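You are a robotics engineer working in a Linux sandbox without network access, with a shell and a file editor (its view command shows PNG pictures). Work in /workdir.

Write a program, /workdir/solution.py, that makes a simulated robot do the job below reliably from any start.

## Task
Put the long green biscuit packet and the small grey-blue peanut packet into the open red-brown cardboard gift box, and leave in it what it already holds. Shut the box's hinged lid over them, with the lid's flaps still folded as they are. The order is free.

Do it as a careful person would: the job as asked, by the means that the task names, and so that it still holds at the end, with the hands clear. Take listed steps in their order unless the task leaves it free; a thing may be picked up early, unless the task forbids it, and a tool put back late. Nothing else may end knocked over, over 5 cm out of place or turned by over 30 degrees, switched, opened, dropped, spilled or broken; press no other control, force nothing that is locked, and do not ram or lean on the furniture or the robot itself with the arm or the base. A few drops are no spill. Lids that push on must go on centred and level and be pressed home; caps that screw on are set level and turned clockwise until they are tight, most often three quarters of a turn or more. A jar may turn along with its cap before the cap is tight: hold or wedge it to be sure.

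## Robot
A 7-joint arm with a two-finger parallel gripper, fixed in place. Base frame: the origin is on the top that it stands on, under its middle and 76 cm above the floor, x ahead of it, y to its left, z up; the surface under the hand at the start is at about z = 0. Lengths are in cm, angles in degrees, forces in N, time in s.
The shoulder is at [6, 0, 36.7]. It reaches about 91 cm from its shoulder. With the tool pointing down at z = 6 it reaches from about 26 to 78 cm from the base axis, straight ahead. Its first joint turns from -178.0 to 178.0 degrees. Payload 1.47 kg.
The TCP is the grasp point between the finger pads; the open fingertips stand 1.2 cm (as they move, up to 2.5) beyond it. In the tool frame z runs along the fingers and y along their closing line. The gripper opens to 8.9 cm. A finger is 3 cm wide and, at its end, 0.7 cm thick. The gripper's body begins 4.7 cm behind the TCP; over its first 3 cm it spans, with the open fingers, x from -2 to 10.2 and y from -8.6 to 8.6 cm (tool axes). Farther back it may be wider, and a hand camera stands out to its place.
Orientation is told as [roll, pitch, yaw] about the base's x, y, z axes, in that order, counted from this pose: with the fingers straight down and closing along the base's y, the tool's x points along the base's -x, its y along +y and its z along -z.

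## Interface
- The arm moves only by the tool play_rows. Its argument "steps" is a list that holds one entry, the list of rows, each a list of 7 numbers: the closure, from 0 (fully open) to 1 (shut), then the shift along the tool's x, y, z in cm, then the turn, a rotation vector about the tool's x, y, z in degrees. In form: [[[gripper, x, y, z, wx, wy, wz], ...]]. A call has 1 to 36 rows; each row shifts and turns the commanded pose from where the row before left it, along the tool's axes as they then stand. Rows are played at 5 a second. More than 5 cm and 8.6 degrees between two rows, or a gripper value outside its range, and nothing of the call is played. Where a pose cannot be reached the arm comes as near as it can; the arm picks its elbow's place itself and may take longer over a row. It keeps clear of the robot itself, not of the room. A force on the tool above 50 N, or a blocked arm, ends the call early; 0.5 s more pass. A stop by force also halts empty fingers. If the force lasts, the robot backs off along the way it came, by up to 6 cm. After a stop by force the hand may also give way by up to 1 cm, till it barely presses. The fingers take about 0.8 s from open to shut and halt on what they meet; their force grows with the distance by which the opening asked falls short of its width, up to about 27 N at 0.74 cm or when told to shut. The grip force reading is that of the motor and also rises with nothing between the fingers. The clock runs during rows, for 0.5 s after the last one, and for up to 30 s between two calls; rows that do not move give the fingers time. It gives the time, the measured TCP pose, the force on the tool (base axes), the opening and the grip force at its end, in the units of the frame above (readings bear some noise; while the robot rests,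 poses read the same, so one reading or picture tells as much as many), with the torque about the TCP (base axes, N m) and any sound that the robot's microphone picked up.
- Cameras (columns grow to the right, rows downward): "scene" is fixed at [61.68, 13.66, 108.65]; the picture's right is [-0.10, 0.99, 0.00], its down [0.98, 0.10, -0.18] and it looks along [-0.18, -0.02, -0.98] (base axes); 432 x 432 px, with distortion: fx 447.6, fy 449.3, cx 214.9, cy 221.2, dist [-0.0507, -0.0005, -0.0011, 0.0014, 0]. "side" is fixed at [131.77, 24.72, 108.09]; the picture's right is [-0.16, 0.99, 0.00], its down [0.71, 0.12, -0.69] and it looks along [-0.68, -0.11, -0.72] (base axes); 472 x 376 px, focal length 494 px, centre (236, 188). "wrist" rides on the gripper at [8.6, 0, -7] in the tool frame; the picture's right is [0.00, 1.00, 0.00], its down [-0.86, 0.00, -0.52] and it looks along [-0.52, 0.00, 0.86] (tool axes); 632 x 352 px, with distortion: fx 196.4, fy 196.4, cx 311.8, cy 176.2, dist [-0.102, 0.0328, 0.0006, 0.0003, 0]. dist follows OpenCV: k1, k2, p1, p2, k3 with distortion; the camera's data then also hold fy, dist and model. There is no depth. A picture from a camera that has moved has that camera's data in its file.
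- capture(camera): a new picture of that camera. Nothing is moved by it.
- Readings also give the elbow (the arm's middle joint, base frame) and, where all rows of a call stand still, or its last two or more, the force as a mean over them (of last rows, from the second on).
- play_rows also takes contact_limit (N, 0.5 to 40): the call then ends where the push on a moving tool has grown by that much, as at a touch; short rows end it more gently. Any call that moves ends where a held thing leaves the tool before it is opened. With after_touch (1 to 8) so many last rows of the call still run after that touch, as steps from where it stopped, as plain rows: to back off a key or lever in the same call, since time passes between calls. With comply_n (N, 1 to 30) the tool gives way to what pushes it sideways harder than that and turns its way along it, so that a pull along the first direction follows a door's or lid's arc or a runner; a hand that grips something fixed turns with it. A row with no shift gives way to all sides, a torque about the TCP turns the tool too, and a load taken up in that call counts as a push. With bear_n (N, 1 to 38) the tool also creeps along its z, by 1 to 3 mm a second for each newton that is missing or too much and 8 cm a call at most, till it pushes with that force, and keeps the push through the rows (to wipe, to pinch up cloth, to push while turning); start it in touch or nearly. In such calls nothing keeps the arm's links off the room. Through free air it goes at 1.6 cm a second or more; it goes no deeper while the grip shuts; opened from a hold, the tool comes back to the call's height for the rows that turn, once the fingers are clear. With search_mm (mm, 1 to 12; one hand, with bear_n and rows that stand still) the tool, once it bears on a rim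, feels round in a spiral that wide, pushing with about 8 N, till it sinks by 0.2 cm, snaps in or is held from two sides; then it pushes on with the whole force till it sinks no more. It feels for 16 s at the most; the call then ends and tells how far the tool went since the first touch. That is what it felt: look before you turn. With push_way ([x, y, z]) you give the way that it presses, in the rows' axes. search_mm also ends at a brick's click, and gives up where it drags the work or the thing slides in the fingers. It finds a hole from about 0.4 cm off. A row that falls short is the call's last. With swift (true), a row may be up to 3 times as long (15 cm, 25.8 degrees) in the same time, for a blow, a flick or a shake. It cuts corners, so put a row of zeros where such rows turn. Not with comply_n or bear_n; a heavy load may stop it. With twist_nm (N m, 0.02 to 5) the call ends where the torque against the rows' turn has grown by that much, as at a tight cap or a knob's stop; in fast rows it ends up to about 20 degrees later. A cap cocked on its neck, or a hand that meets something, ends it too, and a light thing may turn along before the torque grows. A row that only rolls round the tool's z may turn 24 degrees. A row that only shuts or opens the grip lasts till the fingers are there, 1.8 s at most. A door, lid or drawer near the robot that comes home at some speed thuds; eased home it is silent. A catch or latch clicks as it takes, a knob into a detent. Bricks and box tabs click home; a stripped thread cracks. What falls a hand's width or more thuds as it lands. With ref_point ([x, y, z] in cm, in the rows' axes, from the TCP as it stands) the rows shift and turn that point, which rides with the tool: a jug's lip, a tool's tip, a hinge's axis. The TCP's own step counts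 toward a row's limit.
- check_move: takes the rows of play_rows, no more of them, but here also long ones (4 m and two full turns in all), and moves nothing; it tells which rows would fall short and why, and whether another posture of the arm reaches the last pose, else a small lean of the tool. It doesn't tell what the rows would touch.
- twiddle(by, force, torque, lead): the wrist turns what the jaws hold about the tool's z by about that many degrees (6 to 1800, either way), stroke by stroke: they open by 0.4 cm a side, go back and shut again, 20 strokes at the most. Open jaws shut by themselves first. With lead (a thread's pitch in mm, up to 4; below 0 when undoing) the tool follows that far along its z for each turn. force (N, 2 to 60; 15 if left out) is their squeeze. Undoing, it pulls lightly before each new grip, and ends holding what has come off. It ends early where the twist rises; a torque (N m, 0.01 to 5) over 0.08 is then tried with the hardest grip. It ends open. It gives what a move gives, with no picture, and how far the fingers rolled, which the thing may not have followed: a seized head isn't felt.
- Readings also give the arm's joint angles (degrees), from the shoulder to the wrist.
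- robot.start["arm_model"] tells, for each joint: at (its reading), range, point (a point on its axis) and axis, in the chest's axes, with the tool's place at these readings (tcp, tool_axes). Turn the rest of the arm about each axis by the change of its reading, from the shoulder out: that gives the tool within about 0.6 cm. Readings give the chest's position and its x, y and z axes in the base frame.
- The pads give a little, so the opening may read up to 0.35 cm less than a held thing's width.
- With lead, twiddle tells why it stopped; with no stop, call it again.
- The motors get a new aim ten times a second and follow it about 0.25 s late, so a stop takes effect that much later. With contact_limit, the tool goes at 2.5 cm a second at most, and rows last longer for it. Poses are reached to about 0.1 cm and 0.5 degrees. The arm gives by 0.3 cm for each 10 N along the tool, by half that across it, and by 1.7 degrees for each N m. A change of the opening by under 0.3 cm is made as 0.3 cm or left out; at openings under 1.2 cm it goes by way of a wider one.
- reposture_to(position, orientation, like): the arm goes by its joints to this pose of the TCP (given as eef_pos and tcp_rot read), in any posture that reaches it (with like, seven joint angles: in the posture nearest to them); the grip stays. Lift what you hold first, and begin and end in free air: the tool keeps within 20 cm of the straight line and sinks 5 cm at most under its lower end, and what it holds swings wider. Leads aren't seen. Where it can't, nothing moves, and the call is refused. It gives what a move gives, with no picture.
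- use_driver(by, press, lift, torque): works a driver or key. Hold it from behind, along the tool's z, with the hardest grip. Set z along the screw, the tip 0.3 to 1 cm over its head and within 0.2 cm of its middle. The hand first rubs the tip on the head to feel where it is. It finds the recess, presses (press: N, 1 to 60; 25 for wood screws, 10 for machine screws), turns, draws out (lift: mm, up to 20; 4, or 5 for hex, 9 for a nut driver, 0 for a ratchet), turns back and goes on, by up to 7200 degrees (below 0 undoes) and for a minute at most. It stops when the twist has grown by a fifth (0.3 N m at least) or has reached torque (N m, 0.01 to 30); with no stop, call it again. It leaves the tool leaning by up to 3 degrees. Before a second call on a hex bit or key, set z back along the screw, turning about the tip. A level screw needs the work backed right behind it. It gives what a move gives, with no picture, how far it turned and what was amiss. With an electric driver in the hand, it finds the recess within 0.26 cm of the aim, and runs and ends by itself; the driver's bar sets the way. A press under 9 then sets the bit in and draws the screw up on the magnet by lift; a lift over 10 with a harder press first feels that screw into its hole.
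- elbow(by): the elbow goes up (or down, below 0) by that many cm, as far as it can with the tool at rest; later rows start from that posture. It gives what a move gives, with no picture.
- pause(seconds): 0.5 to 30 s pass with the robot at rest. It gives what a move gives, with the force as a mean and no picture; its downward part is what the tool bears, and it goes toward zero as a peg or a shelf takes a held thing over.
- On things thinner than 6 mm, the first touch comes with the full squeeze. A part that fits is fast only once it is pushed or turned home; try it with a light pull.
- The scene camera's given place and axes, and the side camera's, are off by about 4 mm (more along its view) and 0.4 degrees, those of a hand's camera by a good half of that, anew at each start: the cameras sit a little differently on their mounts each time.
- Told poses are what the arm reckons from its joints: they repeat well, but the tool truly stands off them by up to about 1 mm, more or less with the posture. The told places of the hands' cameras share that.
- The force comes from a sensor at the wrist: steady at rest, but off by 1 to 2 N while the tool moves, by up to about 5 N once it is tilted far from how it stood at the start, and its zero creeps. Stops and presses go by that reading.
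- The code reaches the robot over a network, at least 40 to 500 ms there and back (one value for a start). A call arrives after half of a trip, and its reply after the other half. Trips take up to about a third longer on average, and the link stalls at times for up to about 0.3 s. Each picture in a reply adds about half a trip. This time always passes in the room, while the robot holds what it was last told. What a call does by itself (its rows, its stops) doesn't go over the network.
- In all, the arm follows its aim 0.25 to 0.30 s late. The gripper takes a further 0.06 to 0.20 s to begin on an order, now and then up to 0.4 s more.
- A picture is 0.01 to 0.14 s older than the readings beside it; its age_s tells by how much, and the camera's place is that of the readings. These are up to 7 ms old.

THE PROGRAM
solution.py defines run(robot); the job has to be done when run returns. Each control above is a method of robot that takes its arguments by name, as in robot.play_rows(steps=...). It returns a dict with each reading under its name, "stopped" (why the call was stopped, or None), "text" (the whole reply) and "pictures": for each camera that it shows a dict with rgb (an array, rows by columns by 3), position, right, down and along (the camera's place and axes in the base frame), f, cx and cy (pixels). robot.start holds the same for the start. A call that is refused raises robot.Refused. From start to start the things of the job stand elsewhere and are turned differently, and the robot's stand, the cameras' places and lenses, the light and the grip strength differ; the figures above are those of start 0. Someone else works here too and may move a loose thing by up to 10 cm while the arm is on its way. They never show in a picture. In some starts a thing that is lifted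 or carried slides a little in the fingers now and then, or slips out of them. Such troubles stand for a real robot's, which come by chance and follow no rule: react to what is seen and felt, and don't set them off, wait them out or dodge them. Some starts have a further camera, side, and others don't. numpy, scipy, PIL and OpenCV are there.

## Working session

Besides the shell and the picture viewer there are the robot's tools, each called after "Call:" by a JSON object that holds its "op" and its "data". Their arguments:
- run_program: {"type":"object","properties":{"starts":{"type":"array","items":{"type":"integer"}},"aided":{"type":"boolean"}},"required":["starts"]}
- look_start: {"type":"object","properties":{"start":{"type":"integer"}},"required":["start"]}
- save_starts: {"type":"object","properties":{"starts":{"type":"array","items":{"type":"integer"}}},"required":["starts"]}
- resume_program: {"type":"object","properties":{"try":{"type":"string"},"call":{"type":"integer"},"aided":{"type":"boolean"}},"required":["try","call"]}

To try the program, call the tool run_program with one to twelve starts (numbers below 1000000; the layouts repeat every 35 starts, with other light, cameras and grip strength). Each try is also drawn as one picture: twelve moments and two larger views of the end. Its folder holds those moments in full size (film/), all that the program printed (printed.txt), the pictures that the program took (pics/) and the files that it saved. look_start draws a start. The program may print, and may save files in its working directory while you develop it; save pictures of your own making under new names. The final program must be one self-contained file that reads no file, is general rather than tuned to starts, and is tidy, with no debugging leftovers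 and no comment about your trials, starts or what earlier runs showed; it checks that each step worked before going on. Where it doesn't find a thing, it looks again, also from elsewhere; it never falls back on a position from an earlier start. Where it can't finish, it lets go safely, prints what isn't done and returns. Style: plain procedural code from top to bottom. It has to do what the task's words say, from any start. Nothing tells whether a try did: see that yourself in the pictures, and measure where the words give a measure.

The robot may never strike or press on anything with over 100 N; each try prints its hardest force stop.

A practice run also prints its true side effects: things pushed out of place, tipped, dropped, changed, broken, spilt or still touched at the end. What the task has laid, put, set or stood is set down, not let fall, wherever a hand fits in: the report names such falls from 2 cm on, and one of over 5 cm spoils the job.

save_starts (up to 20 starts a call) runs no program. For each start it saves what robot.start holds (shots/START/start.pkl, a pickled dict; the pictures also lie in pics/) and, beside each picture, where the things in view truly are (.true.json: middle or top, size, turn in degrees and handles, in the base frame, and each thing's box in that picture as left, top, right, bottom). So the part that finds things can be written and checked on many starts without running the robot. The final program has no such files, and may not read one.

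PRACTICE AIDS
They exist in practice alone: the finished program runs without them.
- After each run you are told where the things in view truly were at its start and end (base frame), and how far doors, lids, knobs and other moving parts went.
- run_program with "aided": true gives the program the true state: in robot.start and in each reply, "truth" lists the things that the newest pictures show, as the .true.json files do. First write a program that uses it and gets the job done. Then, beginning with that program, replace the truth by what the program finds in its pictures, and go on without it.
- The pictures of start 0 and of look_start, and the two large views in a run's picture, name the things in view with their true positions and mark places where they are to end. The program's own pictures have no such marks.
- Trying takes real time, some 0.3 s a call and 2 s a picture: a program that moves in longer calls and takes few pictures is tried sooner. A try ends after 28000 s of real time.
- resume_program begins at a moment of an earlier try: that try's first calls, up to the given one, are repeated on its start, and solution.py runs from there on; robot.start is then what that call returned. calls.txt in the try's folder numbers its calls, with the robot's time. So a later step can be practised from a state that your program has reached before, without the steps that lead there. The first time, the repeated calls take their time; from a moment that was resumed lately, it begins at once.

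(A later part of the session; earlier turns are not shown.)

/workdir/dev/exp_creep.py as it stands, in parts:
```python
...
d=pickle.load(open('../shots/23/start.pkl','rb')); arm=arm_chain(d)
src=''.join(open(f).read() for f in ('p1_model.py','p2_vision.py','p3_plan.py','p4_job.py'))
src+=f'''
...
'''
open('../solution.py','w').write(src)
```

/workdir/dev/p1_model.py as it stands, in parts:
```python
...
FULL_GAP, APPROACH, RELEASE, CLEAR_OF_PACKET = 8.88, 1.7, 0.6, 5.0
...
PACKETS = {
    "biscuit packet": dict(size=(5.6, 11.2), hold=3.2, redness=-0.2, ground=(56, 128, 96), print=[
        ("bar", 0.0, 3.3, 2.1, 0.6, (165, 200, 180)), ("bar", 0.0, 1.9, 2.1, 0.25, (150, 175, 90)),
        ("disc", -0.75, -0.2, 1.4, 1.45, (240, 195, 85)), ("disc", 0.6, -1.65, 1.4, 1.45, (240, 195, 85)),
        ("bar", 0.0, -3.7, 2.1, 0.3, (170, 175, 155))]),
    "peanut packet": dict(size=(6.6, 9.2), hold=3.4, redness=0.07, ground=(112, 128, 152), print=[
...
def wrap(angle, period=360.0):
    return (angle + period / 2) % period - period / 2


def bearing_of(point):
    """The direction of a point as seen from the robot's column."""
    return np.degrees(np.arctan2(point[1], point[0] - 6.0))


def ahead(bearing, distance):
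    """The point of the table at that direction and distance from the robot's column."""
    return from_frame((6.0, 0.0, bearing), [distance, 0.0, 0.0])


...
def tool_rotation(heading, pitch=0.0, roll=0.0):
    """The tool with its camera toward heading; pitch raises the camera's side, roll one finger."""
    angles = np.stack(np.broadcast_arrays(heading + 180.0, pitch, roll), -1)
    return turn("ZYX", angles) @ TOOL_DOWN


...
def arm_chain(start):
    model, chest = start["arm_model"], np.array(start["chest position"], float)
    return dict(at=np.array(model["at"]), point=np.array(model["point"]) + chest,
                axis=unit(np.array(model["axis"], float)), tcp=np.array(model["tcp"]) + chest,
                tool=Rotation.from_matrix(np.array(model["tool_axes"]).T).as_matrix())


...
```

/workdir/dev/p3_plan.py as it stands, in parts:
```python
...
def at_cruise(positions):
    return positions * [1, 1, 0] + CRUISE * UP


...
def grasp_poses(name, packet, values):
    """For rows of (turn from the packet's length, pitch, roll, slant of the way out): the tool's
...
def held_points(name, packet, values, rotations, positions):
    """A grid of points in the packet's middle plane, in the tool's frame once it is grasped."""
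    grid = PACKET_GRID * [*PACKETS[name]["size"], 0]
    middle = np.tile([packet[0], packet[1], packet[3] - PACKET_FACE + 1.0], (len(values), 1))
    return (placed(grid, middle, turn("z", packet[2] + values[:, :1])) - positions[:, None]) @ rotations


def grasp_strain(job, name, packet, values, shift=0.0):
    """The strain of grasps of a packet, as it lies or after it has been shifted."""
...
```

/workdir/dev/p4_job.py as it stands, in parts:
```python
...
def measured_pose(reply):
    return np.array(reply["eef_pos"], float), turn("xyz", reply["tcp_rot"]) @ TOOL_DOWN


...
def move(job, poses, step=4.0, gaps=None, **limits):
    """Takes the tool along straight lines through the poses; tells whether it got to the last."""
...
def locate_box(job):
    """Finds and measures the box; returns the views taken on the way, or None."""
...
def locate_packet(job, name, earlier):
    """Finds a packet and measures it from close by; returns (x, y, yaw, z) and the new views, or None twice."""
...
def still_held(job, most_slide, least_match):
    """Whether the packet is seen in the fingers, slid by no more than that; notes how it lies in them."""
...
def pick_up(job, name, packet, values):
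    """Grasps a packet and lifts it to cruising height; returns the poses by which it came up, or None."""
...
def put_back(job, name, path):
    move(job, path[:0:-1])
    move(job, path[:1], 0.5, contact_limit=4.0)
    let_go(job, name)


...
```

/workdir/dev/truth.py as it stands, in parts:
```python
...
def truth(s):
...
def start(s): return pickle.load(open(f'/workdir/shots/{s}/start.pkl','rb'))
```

Call:
{"op": "resume_program", "data": {"try": "023_start233", "call": 36}}

```text
start 233: the program ran to its end; ended at 182 s after 22 calls; force stops 0; side effects: biscuits was dropped, not set down; biscuit packet was let fall 24 cm into its place; picture: runs/026_start233/film.png
truly, at the start (base frame, cm): biscuit packet middle [85.4, -1.1, 1.0], turned -159.0 degrees; gift box middle [80.7, -19.5, 3.2], turned -89.0 degrees; peanut packet middle [33.8, -4.8, 1.0], turned 151.0 degrees; box lid middle [88.8, -19.0, 13.0], turned to -10.0 degrees (shut 90.0, open -90.0)
truly, at the end (base frame, cm): biscuit packet middle [75.6, 5.4, 0.9]; gift box middle [80.7, -19.5, 3.2], turned -89.0 degrees; peanut packet middle [33.8, -4.8, 1.0], turned 151.0 degrees; box lid middle [88.8, -19.0, 13.0], turned to -10.0 degrees (shut 90.0, open -90.0); box left lid wing middle [86.6, -10.3, 13.0], turned to 88.0 degrees (shut 90.0, open 0.0); wafer bar middle [80.6, -12.8, 2.5], turned -89.0 degrees; handful of shredded paper middle [80.6, -15.1, 0.9], turned -89.0 degrees; box tuck flap middle [88.6, -19.0, 19.7], turned to 102.0 degrees (shut 90.0, open 0.0); box right lid wing middle [86.9, -27.7, 13.0], turned to 88.0 degrees (shut 90.0, open 0.0); upper blank left front tab middle [84.2, -34.3, 0.2], turned to 0.0 degrees (shut 90.0, open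 0.0); lower blank left front tab middle [85.7, -34.4, 0.1], turned to 0.0 degrees (shut 90.0, open 0.0); lower blank front wall middle [74.0, -35.2, 0.1], turned to 0.0 degrees (shut 90.0, open 0.0); upper blank front wall middle [72.6, -35.4, 0.2], turned to 0.0 degrees (shut 90.0, open 0.0); lower blank right front tab middle [62.3, -35.4, 0.1], turned to -0.0 degrees (shut 90.0, open 0.0); upper blank right front tab middle [60.9, -36.0, 0.2], turned to -0.0 degrees (shut 90.0, open 0.0)
truly, parts that move: box lid turns from 90 (shut) to -90 (open) degrees: -10 at the start, -10 to -10 on the way, -10 at the end; box left lid wing turns from 90 (shut) to 0 (open) degrees: 88 at the start, 88 to 88 on the way, 88 at the end; box tuck flap turns from 90 (shut) to 0 (open) degrees: 102 at the start, 102 to 102 on the way, 102 at the end; box right lid wing turns from 90 (shut) to 0 (open) degrees: 88 at the start, 88 to 88 on the way, 88 at the end; upper blank left front tab turns from 90 (shut) to 0 (open) degrees: 0 at the start, 0 to 0 on the way, 0 at the end; lower blank left front tab turns from 90 (shut) to 0 (open) degrees: 0 at the start, 0 to 0 on the way, 0 at the end; lower blank front wall turns from 90 (shut) to 0 (open) degrees: 0 at the start, 0 to 0 on the way, 0 at the end; upper blank front wall turns from 90 (shut) to 0 (open) degrees: 0 at the start, 0 to 0 on the way, 0 at the end
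True
152.3 True [-0.06  0.03  0.11] swing 0.1 3.04
155.5 True [-0.09  0.05  0.2 ] swing 0.3 3.04
159.3 True [-0.07  0.12  0.17] swing 0.7 3.04
162.8 True [-0.37  0.05  0.35] swing 2.7 3.0
165.7 True [-0.43  0.07  0.41] swing 3.3 3.0
169.9 False [-0.43  0.07  0.41] swing 3.3 3.31
```

```bash
cd /workdir/dev; python3 exp_creep.py 2.4 4.0
```

```text
(no output)
```

Call:
{"op": "resume_program", "data": {"try": "023_start233", "call": 36}}

```text
start 233: the program ran to its end; ended at 180 s after 20 calls; force stops 0; side effects: biscuits was dropped, not set down; biscuit packet was let fall 17 cm into its place; picture: runs/027_start233/film.png
truly, at the start (base frame, cm): biscuit packet middle [85.4, -1.1, 1.0], turned -159.0 degrees; gift box middle [80.7, -19.5, 3.2], turned -89.0 degrees; peanut packet middle [33.8, -4.8, 1.0], turned 151.0 degrees; box lid middle [88.8, -19.0, 13.0], turned to -10.0 degrees (shut 90.0, open -90.0)
truly, at the end (base frame, cm): biscuit packet middle [62.9, -24.9, 0.9]; gift box middle [80.7, -19.5, 3.2], turned -89.0 degrees; peanut packet middle [33.8, -4.8, 1.0], turned 151.0 degrees; box lid middle [88.8, -19.0, 13.0], turned to -10.0 degrees (shut 90.0, open -90.0); box left lid wing middle [86.6, -10.3, 13.0], turned to 88.0 degrees (shut 90.0, open 0.0); wafer bar middle [80.6, -12.8, 2.5], turned -89.0 degrees; handful of shredded paper middle [80.6, -15.1, 0.9], turned -89.0 degrees; box tuck flap middle [88.6, -19.0, 19.7], turned to 102.0 degrees (shut 90.0, open 0.0); box right lid wing middle [86.9, -27.7, 13.0], turned to 88.0 degrees (shut 90.0, open 0.0); upper blank left front tab middle [84.2, -34.3, 0.2], turned to 0.0 degrees (shut 90.0, open 0.0); lower blank left front tab middle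 [85.7, -34.4, 0.1], turned to 0.0 degrees (shut 90.0, open 0.0); lower blank front wall middle [74.0, -35.2, 0.1], turned to 0.0 degrees (shut 90.0, open 0.0); upper blank front wall middle [72.6, -35.4, 0.2], turned to 0.0 degrees (shut 90.0, open 0.0); lower blank right front tab middle [62.3, -35.4, 0.1], turned to -0.0 degrees (shut 90.0, open 0.0); upper blank right front tab middle [60.9, -36.0, 0.2], turned to -0.0 degrees (shut 90.0, open 0.0)
truly, parts that move: box lid turns from 90 (shut) to -90 (open) degrees: -10 at the start, -10 to -10 on the way, -10 at the end; box left lid wing turns from 90 (shut) to 0 (open) degrees: 88 at the start, 88 to 88 on the way, 88 at the end; box tuck flap turns from 90 (shut) to 0 (open) degrees: 102 at the start, 102 to 102 on the way, 102 at the end; box right lid wing turns from 90 (shut) to 0 (open) degrees: 88 at the start, 88 to 88 on the way, 88 at the end; upper blank left front tab turns from 90 (shut) to 0 (open) degrees: 0 at the start, 0 to 0 on the way, 0 at the end; lower blank left front tab turns from 90 (shut) to 0 (open) degrees: 0 at the start, 0 to 0 on the way, 0 at the end; lower blank front wall turns from 90 (shut) to 0 (open) degrees: 0 at the start, 0 to 0 on the way, 0 at the end; upper blank front wall turns from 90 (shut) to 0 (open) degrees: 0 at the start, 0 to 0 on the way, 0 at the end
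True
152.5 True [-0.01 -0.04  0.11] swing -0.0 2.41
155.5 True [-0.08 -0.03  0.19] swing 0.3 2.41
159.2 True [ 0.04 -0.05  0.1 ] swing 0.6 2.37
162.8 True [-0.28  0.05  0.45] swing 1.9 2.37
165.7 False [-0.28  0.05  0.45] swing 1.9 2.37
```

```bash
cd /workdir/dev; python3 exp_creep.py 3.2 1.5
```

```text
(no output)
```

Call:
{"op": "resume_program", "data": {"try": "023_start233", "call": 36}}

```text
start 233: the program ran to its end; ended at 189 s after 20 calls; force stops 0; side effects: biscuits was dropped, not set down; biscuit packet was let fall 19 cm into its place; picture: runs/028_start233/film.png
truly, at the start (base frame, cm): biscuit packet middle [85.4, -1.1, 1.0], turned -159.0 degrees; gift box middle [80.7, -19.5, 3.2], turned -89.0 degrees; peanut packet middle [33.8, -4.8, 1.0], turned 151.0 degrees; box lid middle [88.8, -19.0, 13.0], turned to -10.0 degrees (shut 90.0, open -90.0)
truly, at the end (base frame, cm): biscuit packet middle [64.9, -21.7, 0.9]; gift box middle [80.7, -19.5, 3.2], turned -89.0 degrees; peanut packet middle [33.8, -4.8, 1.0], turned 151.0 degrees; box lid middle [88.8, -19.0, 13.0], turned to -10.0 degrees (shut 90.0, open -90.0); box left lid wing middle [86.6, -10.3, 13.0], turned to 88.0 degrees (shut 90.0, open 0.0); wafer bar middle [80.6, -12.8, 2.5], turned -89.0 degrees; handful of shredded paper middle [80.6, -15.1, 0.9], turned -89.0 degrees; box tuck flap middle [88.6, -19.0, 19.7], turned to 102.0 degrees (shut 90.0, open 0.0); box right lid wing middle [86.9, -27.7, 13.0], turned to 88.0 degrees (shut 90.0, open 0.0); upper blank left front tab middle [84.2, -34.3, 0.2], turned to 0.0 degrees (shut 90.0, open 0.0); lower blank left front tab middle [85.7, -34.4, 0.1], turned to 0.0 degrees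 (shut 90.0, open 0.0); lower blank front wall middle [74.0, -35.2, 0.1], turned to 0.0 degrees (shut 90.0, open 0.0); upper blank front wall middle [72.6, -35.4, 0.2], turned to 0.0 degrees (shut 90.0, open 0.0); lower blank right front tab middle [62.3, -35.4, 0.1], turned to -0.0 degrees (shut 90.0, open 0.0); upper blank right front tab middle [60.9, -36.0, 0.2], turned to -0.0 degrees (shut 90.0, open 0.0)
truly, parts that move: box lid turns from 90 (shut) to -90 (open) degrees: -10 at the start, -10 to -10 on the way, -10 at the end; box left lid wing turns from 90 (shut) to 0 (open) degrees: 88 at the start, 88 to 88 on the way, 88 at the end; box tuck flap turns from 90 (shut) to 0 (open) degrees: 102 at the start, 102 to 102 on the way, 102 at the end; box right lid wing turns from 90 (shut) to 0 (open) degrees: 88 at the start, 88 to 88 on the way, 88 at the end; upper blank left front tab turns from 90 (shut) to 0 (open) degrees: 0 at the start, 0 to 0 on the way, 0 at the end; lower blank left front tab turns from 90 (shut) to 0 (open) degrees: 0 at the start, 0 to 0 on the way, 0 at the end; lower blank front wall turns from 90 (shut) to 0 (open) degrees: 0 at the start, 0 to 0 on the way, 0 at the end; upper blank front wall turns from 90 (shut) to 0 (open) degrees: 0 at the start, 0 to 0 on the way, 0 at the end
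True
152.1 True [-0.08  0.04  0.15] swing 0.2 3.04
156.3 True [-0.11  0.02  0.15] swing 0.9 3.04
162.8 True [-0.04  0.09  0.1 ] swing 1.0 3.04
167.3 True [-0.05  0.1   0.11] swing 0.8 3.04
171.8 False [-0.05  0.1   0.11] swing 0.8 3.31
```

```bash
cd /workdir/dev; cat > exp_shake.py <<'E'
from lib import *
src=''.join(open(f).read() for f in ('p1_model.py','p2_vision.py','p3_plan.py','p4_job.py'))
src+=f'''
BOXES={ {s:truth(s)[0][:3].round(1).tolist() for s in range(35)} }
PLAN={sys.argv[1]}
def run(robot):
    np.set_printoptions(precision=2,suppress=True)
    job = dict(robot=robot, arm=arm_chain(robot.start), cameras=list(robot.start["pictures"]), reply=robot.start,
               pose=measured_pose(robot.start), gap=FULL_GAP, mount=np.zeros(6), held=None, box=None,
               raised=[], things=np.zeros((0, 3)), packed={{}}, failed=[], doubted=None)
    views=locate_box(job)
    s=min(BOXES,key=lambda s:np.linalg.norm(wrap(job["box"][:3]-BOXES[s])*[1,1,.2]))
    t,p,r,dh,S=PLAN[s]
    for name in PACKETS:
        PACKETS[name]["hold"]+=dh
        packet,_=locate_packet(job,name,views)
        V=np.array([[f+a*t,p,-a*r,sl] for f in (0,180) for a in (1,-1) for sl in (0,.5)])
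        c=grasp_strain(job,name,packet,V); values=V[c.argmin()][None]
        if c.min()>8: print(name,"skipped",c.min()); continue
        path=pick_up(job,name,packet,values)
        if path is None: print(name,"pick failed"); continue
        (rotation,),(position,),_=grasp_poses(name,packet,values)
        h0=held_points(name,packet,values,rotation[None],position[None])[0]; out=[]
        def rep():
            ok=still_held(job,3,.4); h=job["held"]; out.append("%.1f/%.1f"%((h[7]-h0[7])[2],(h[9]-h[5]-h0[9]+h0[5])[2]) if ok else "LOST gap %.2f"%job["reply"]["finger_gap"]); return ok
        top=path[3]; b=bearing_of(top[0]); sg=-np.sign(b)
        far=(at_cruise(ahead(b+sg*25,50.0)),tool_rotation(packet[2]+90+values[0,0]+sg*25+30*np.sign(job["reply"]["joint angles"][6]),p+np.sign(p)*8,0))
        ok=rep()
        for k in range(3):
            for pose,st in ((far,S),(top,S),(path[2],min(S,2.5)),(top,S)):
                if ok: move(job,[pose],st); ok=rep()
        print(name[:4],values[0,:3],PACKETS[name]["hold"],S," ".join(out))
        move(job,[top]); put_back(job,name,path); move(job,path[1:])
'''
open('../solution.py','w').write(src)
E
python3 exp_shake.py "{**{l:(11,20,4,0,4.0) for l in (0,1,2,4)},**{l:(0,-15,0,0,4.0) for l in (5,6,8,10)},**{l:(11,20,4,-0.7,4.0) for l in (11,12,13,15)}}"
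```

```text
(no output)
```

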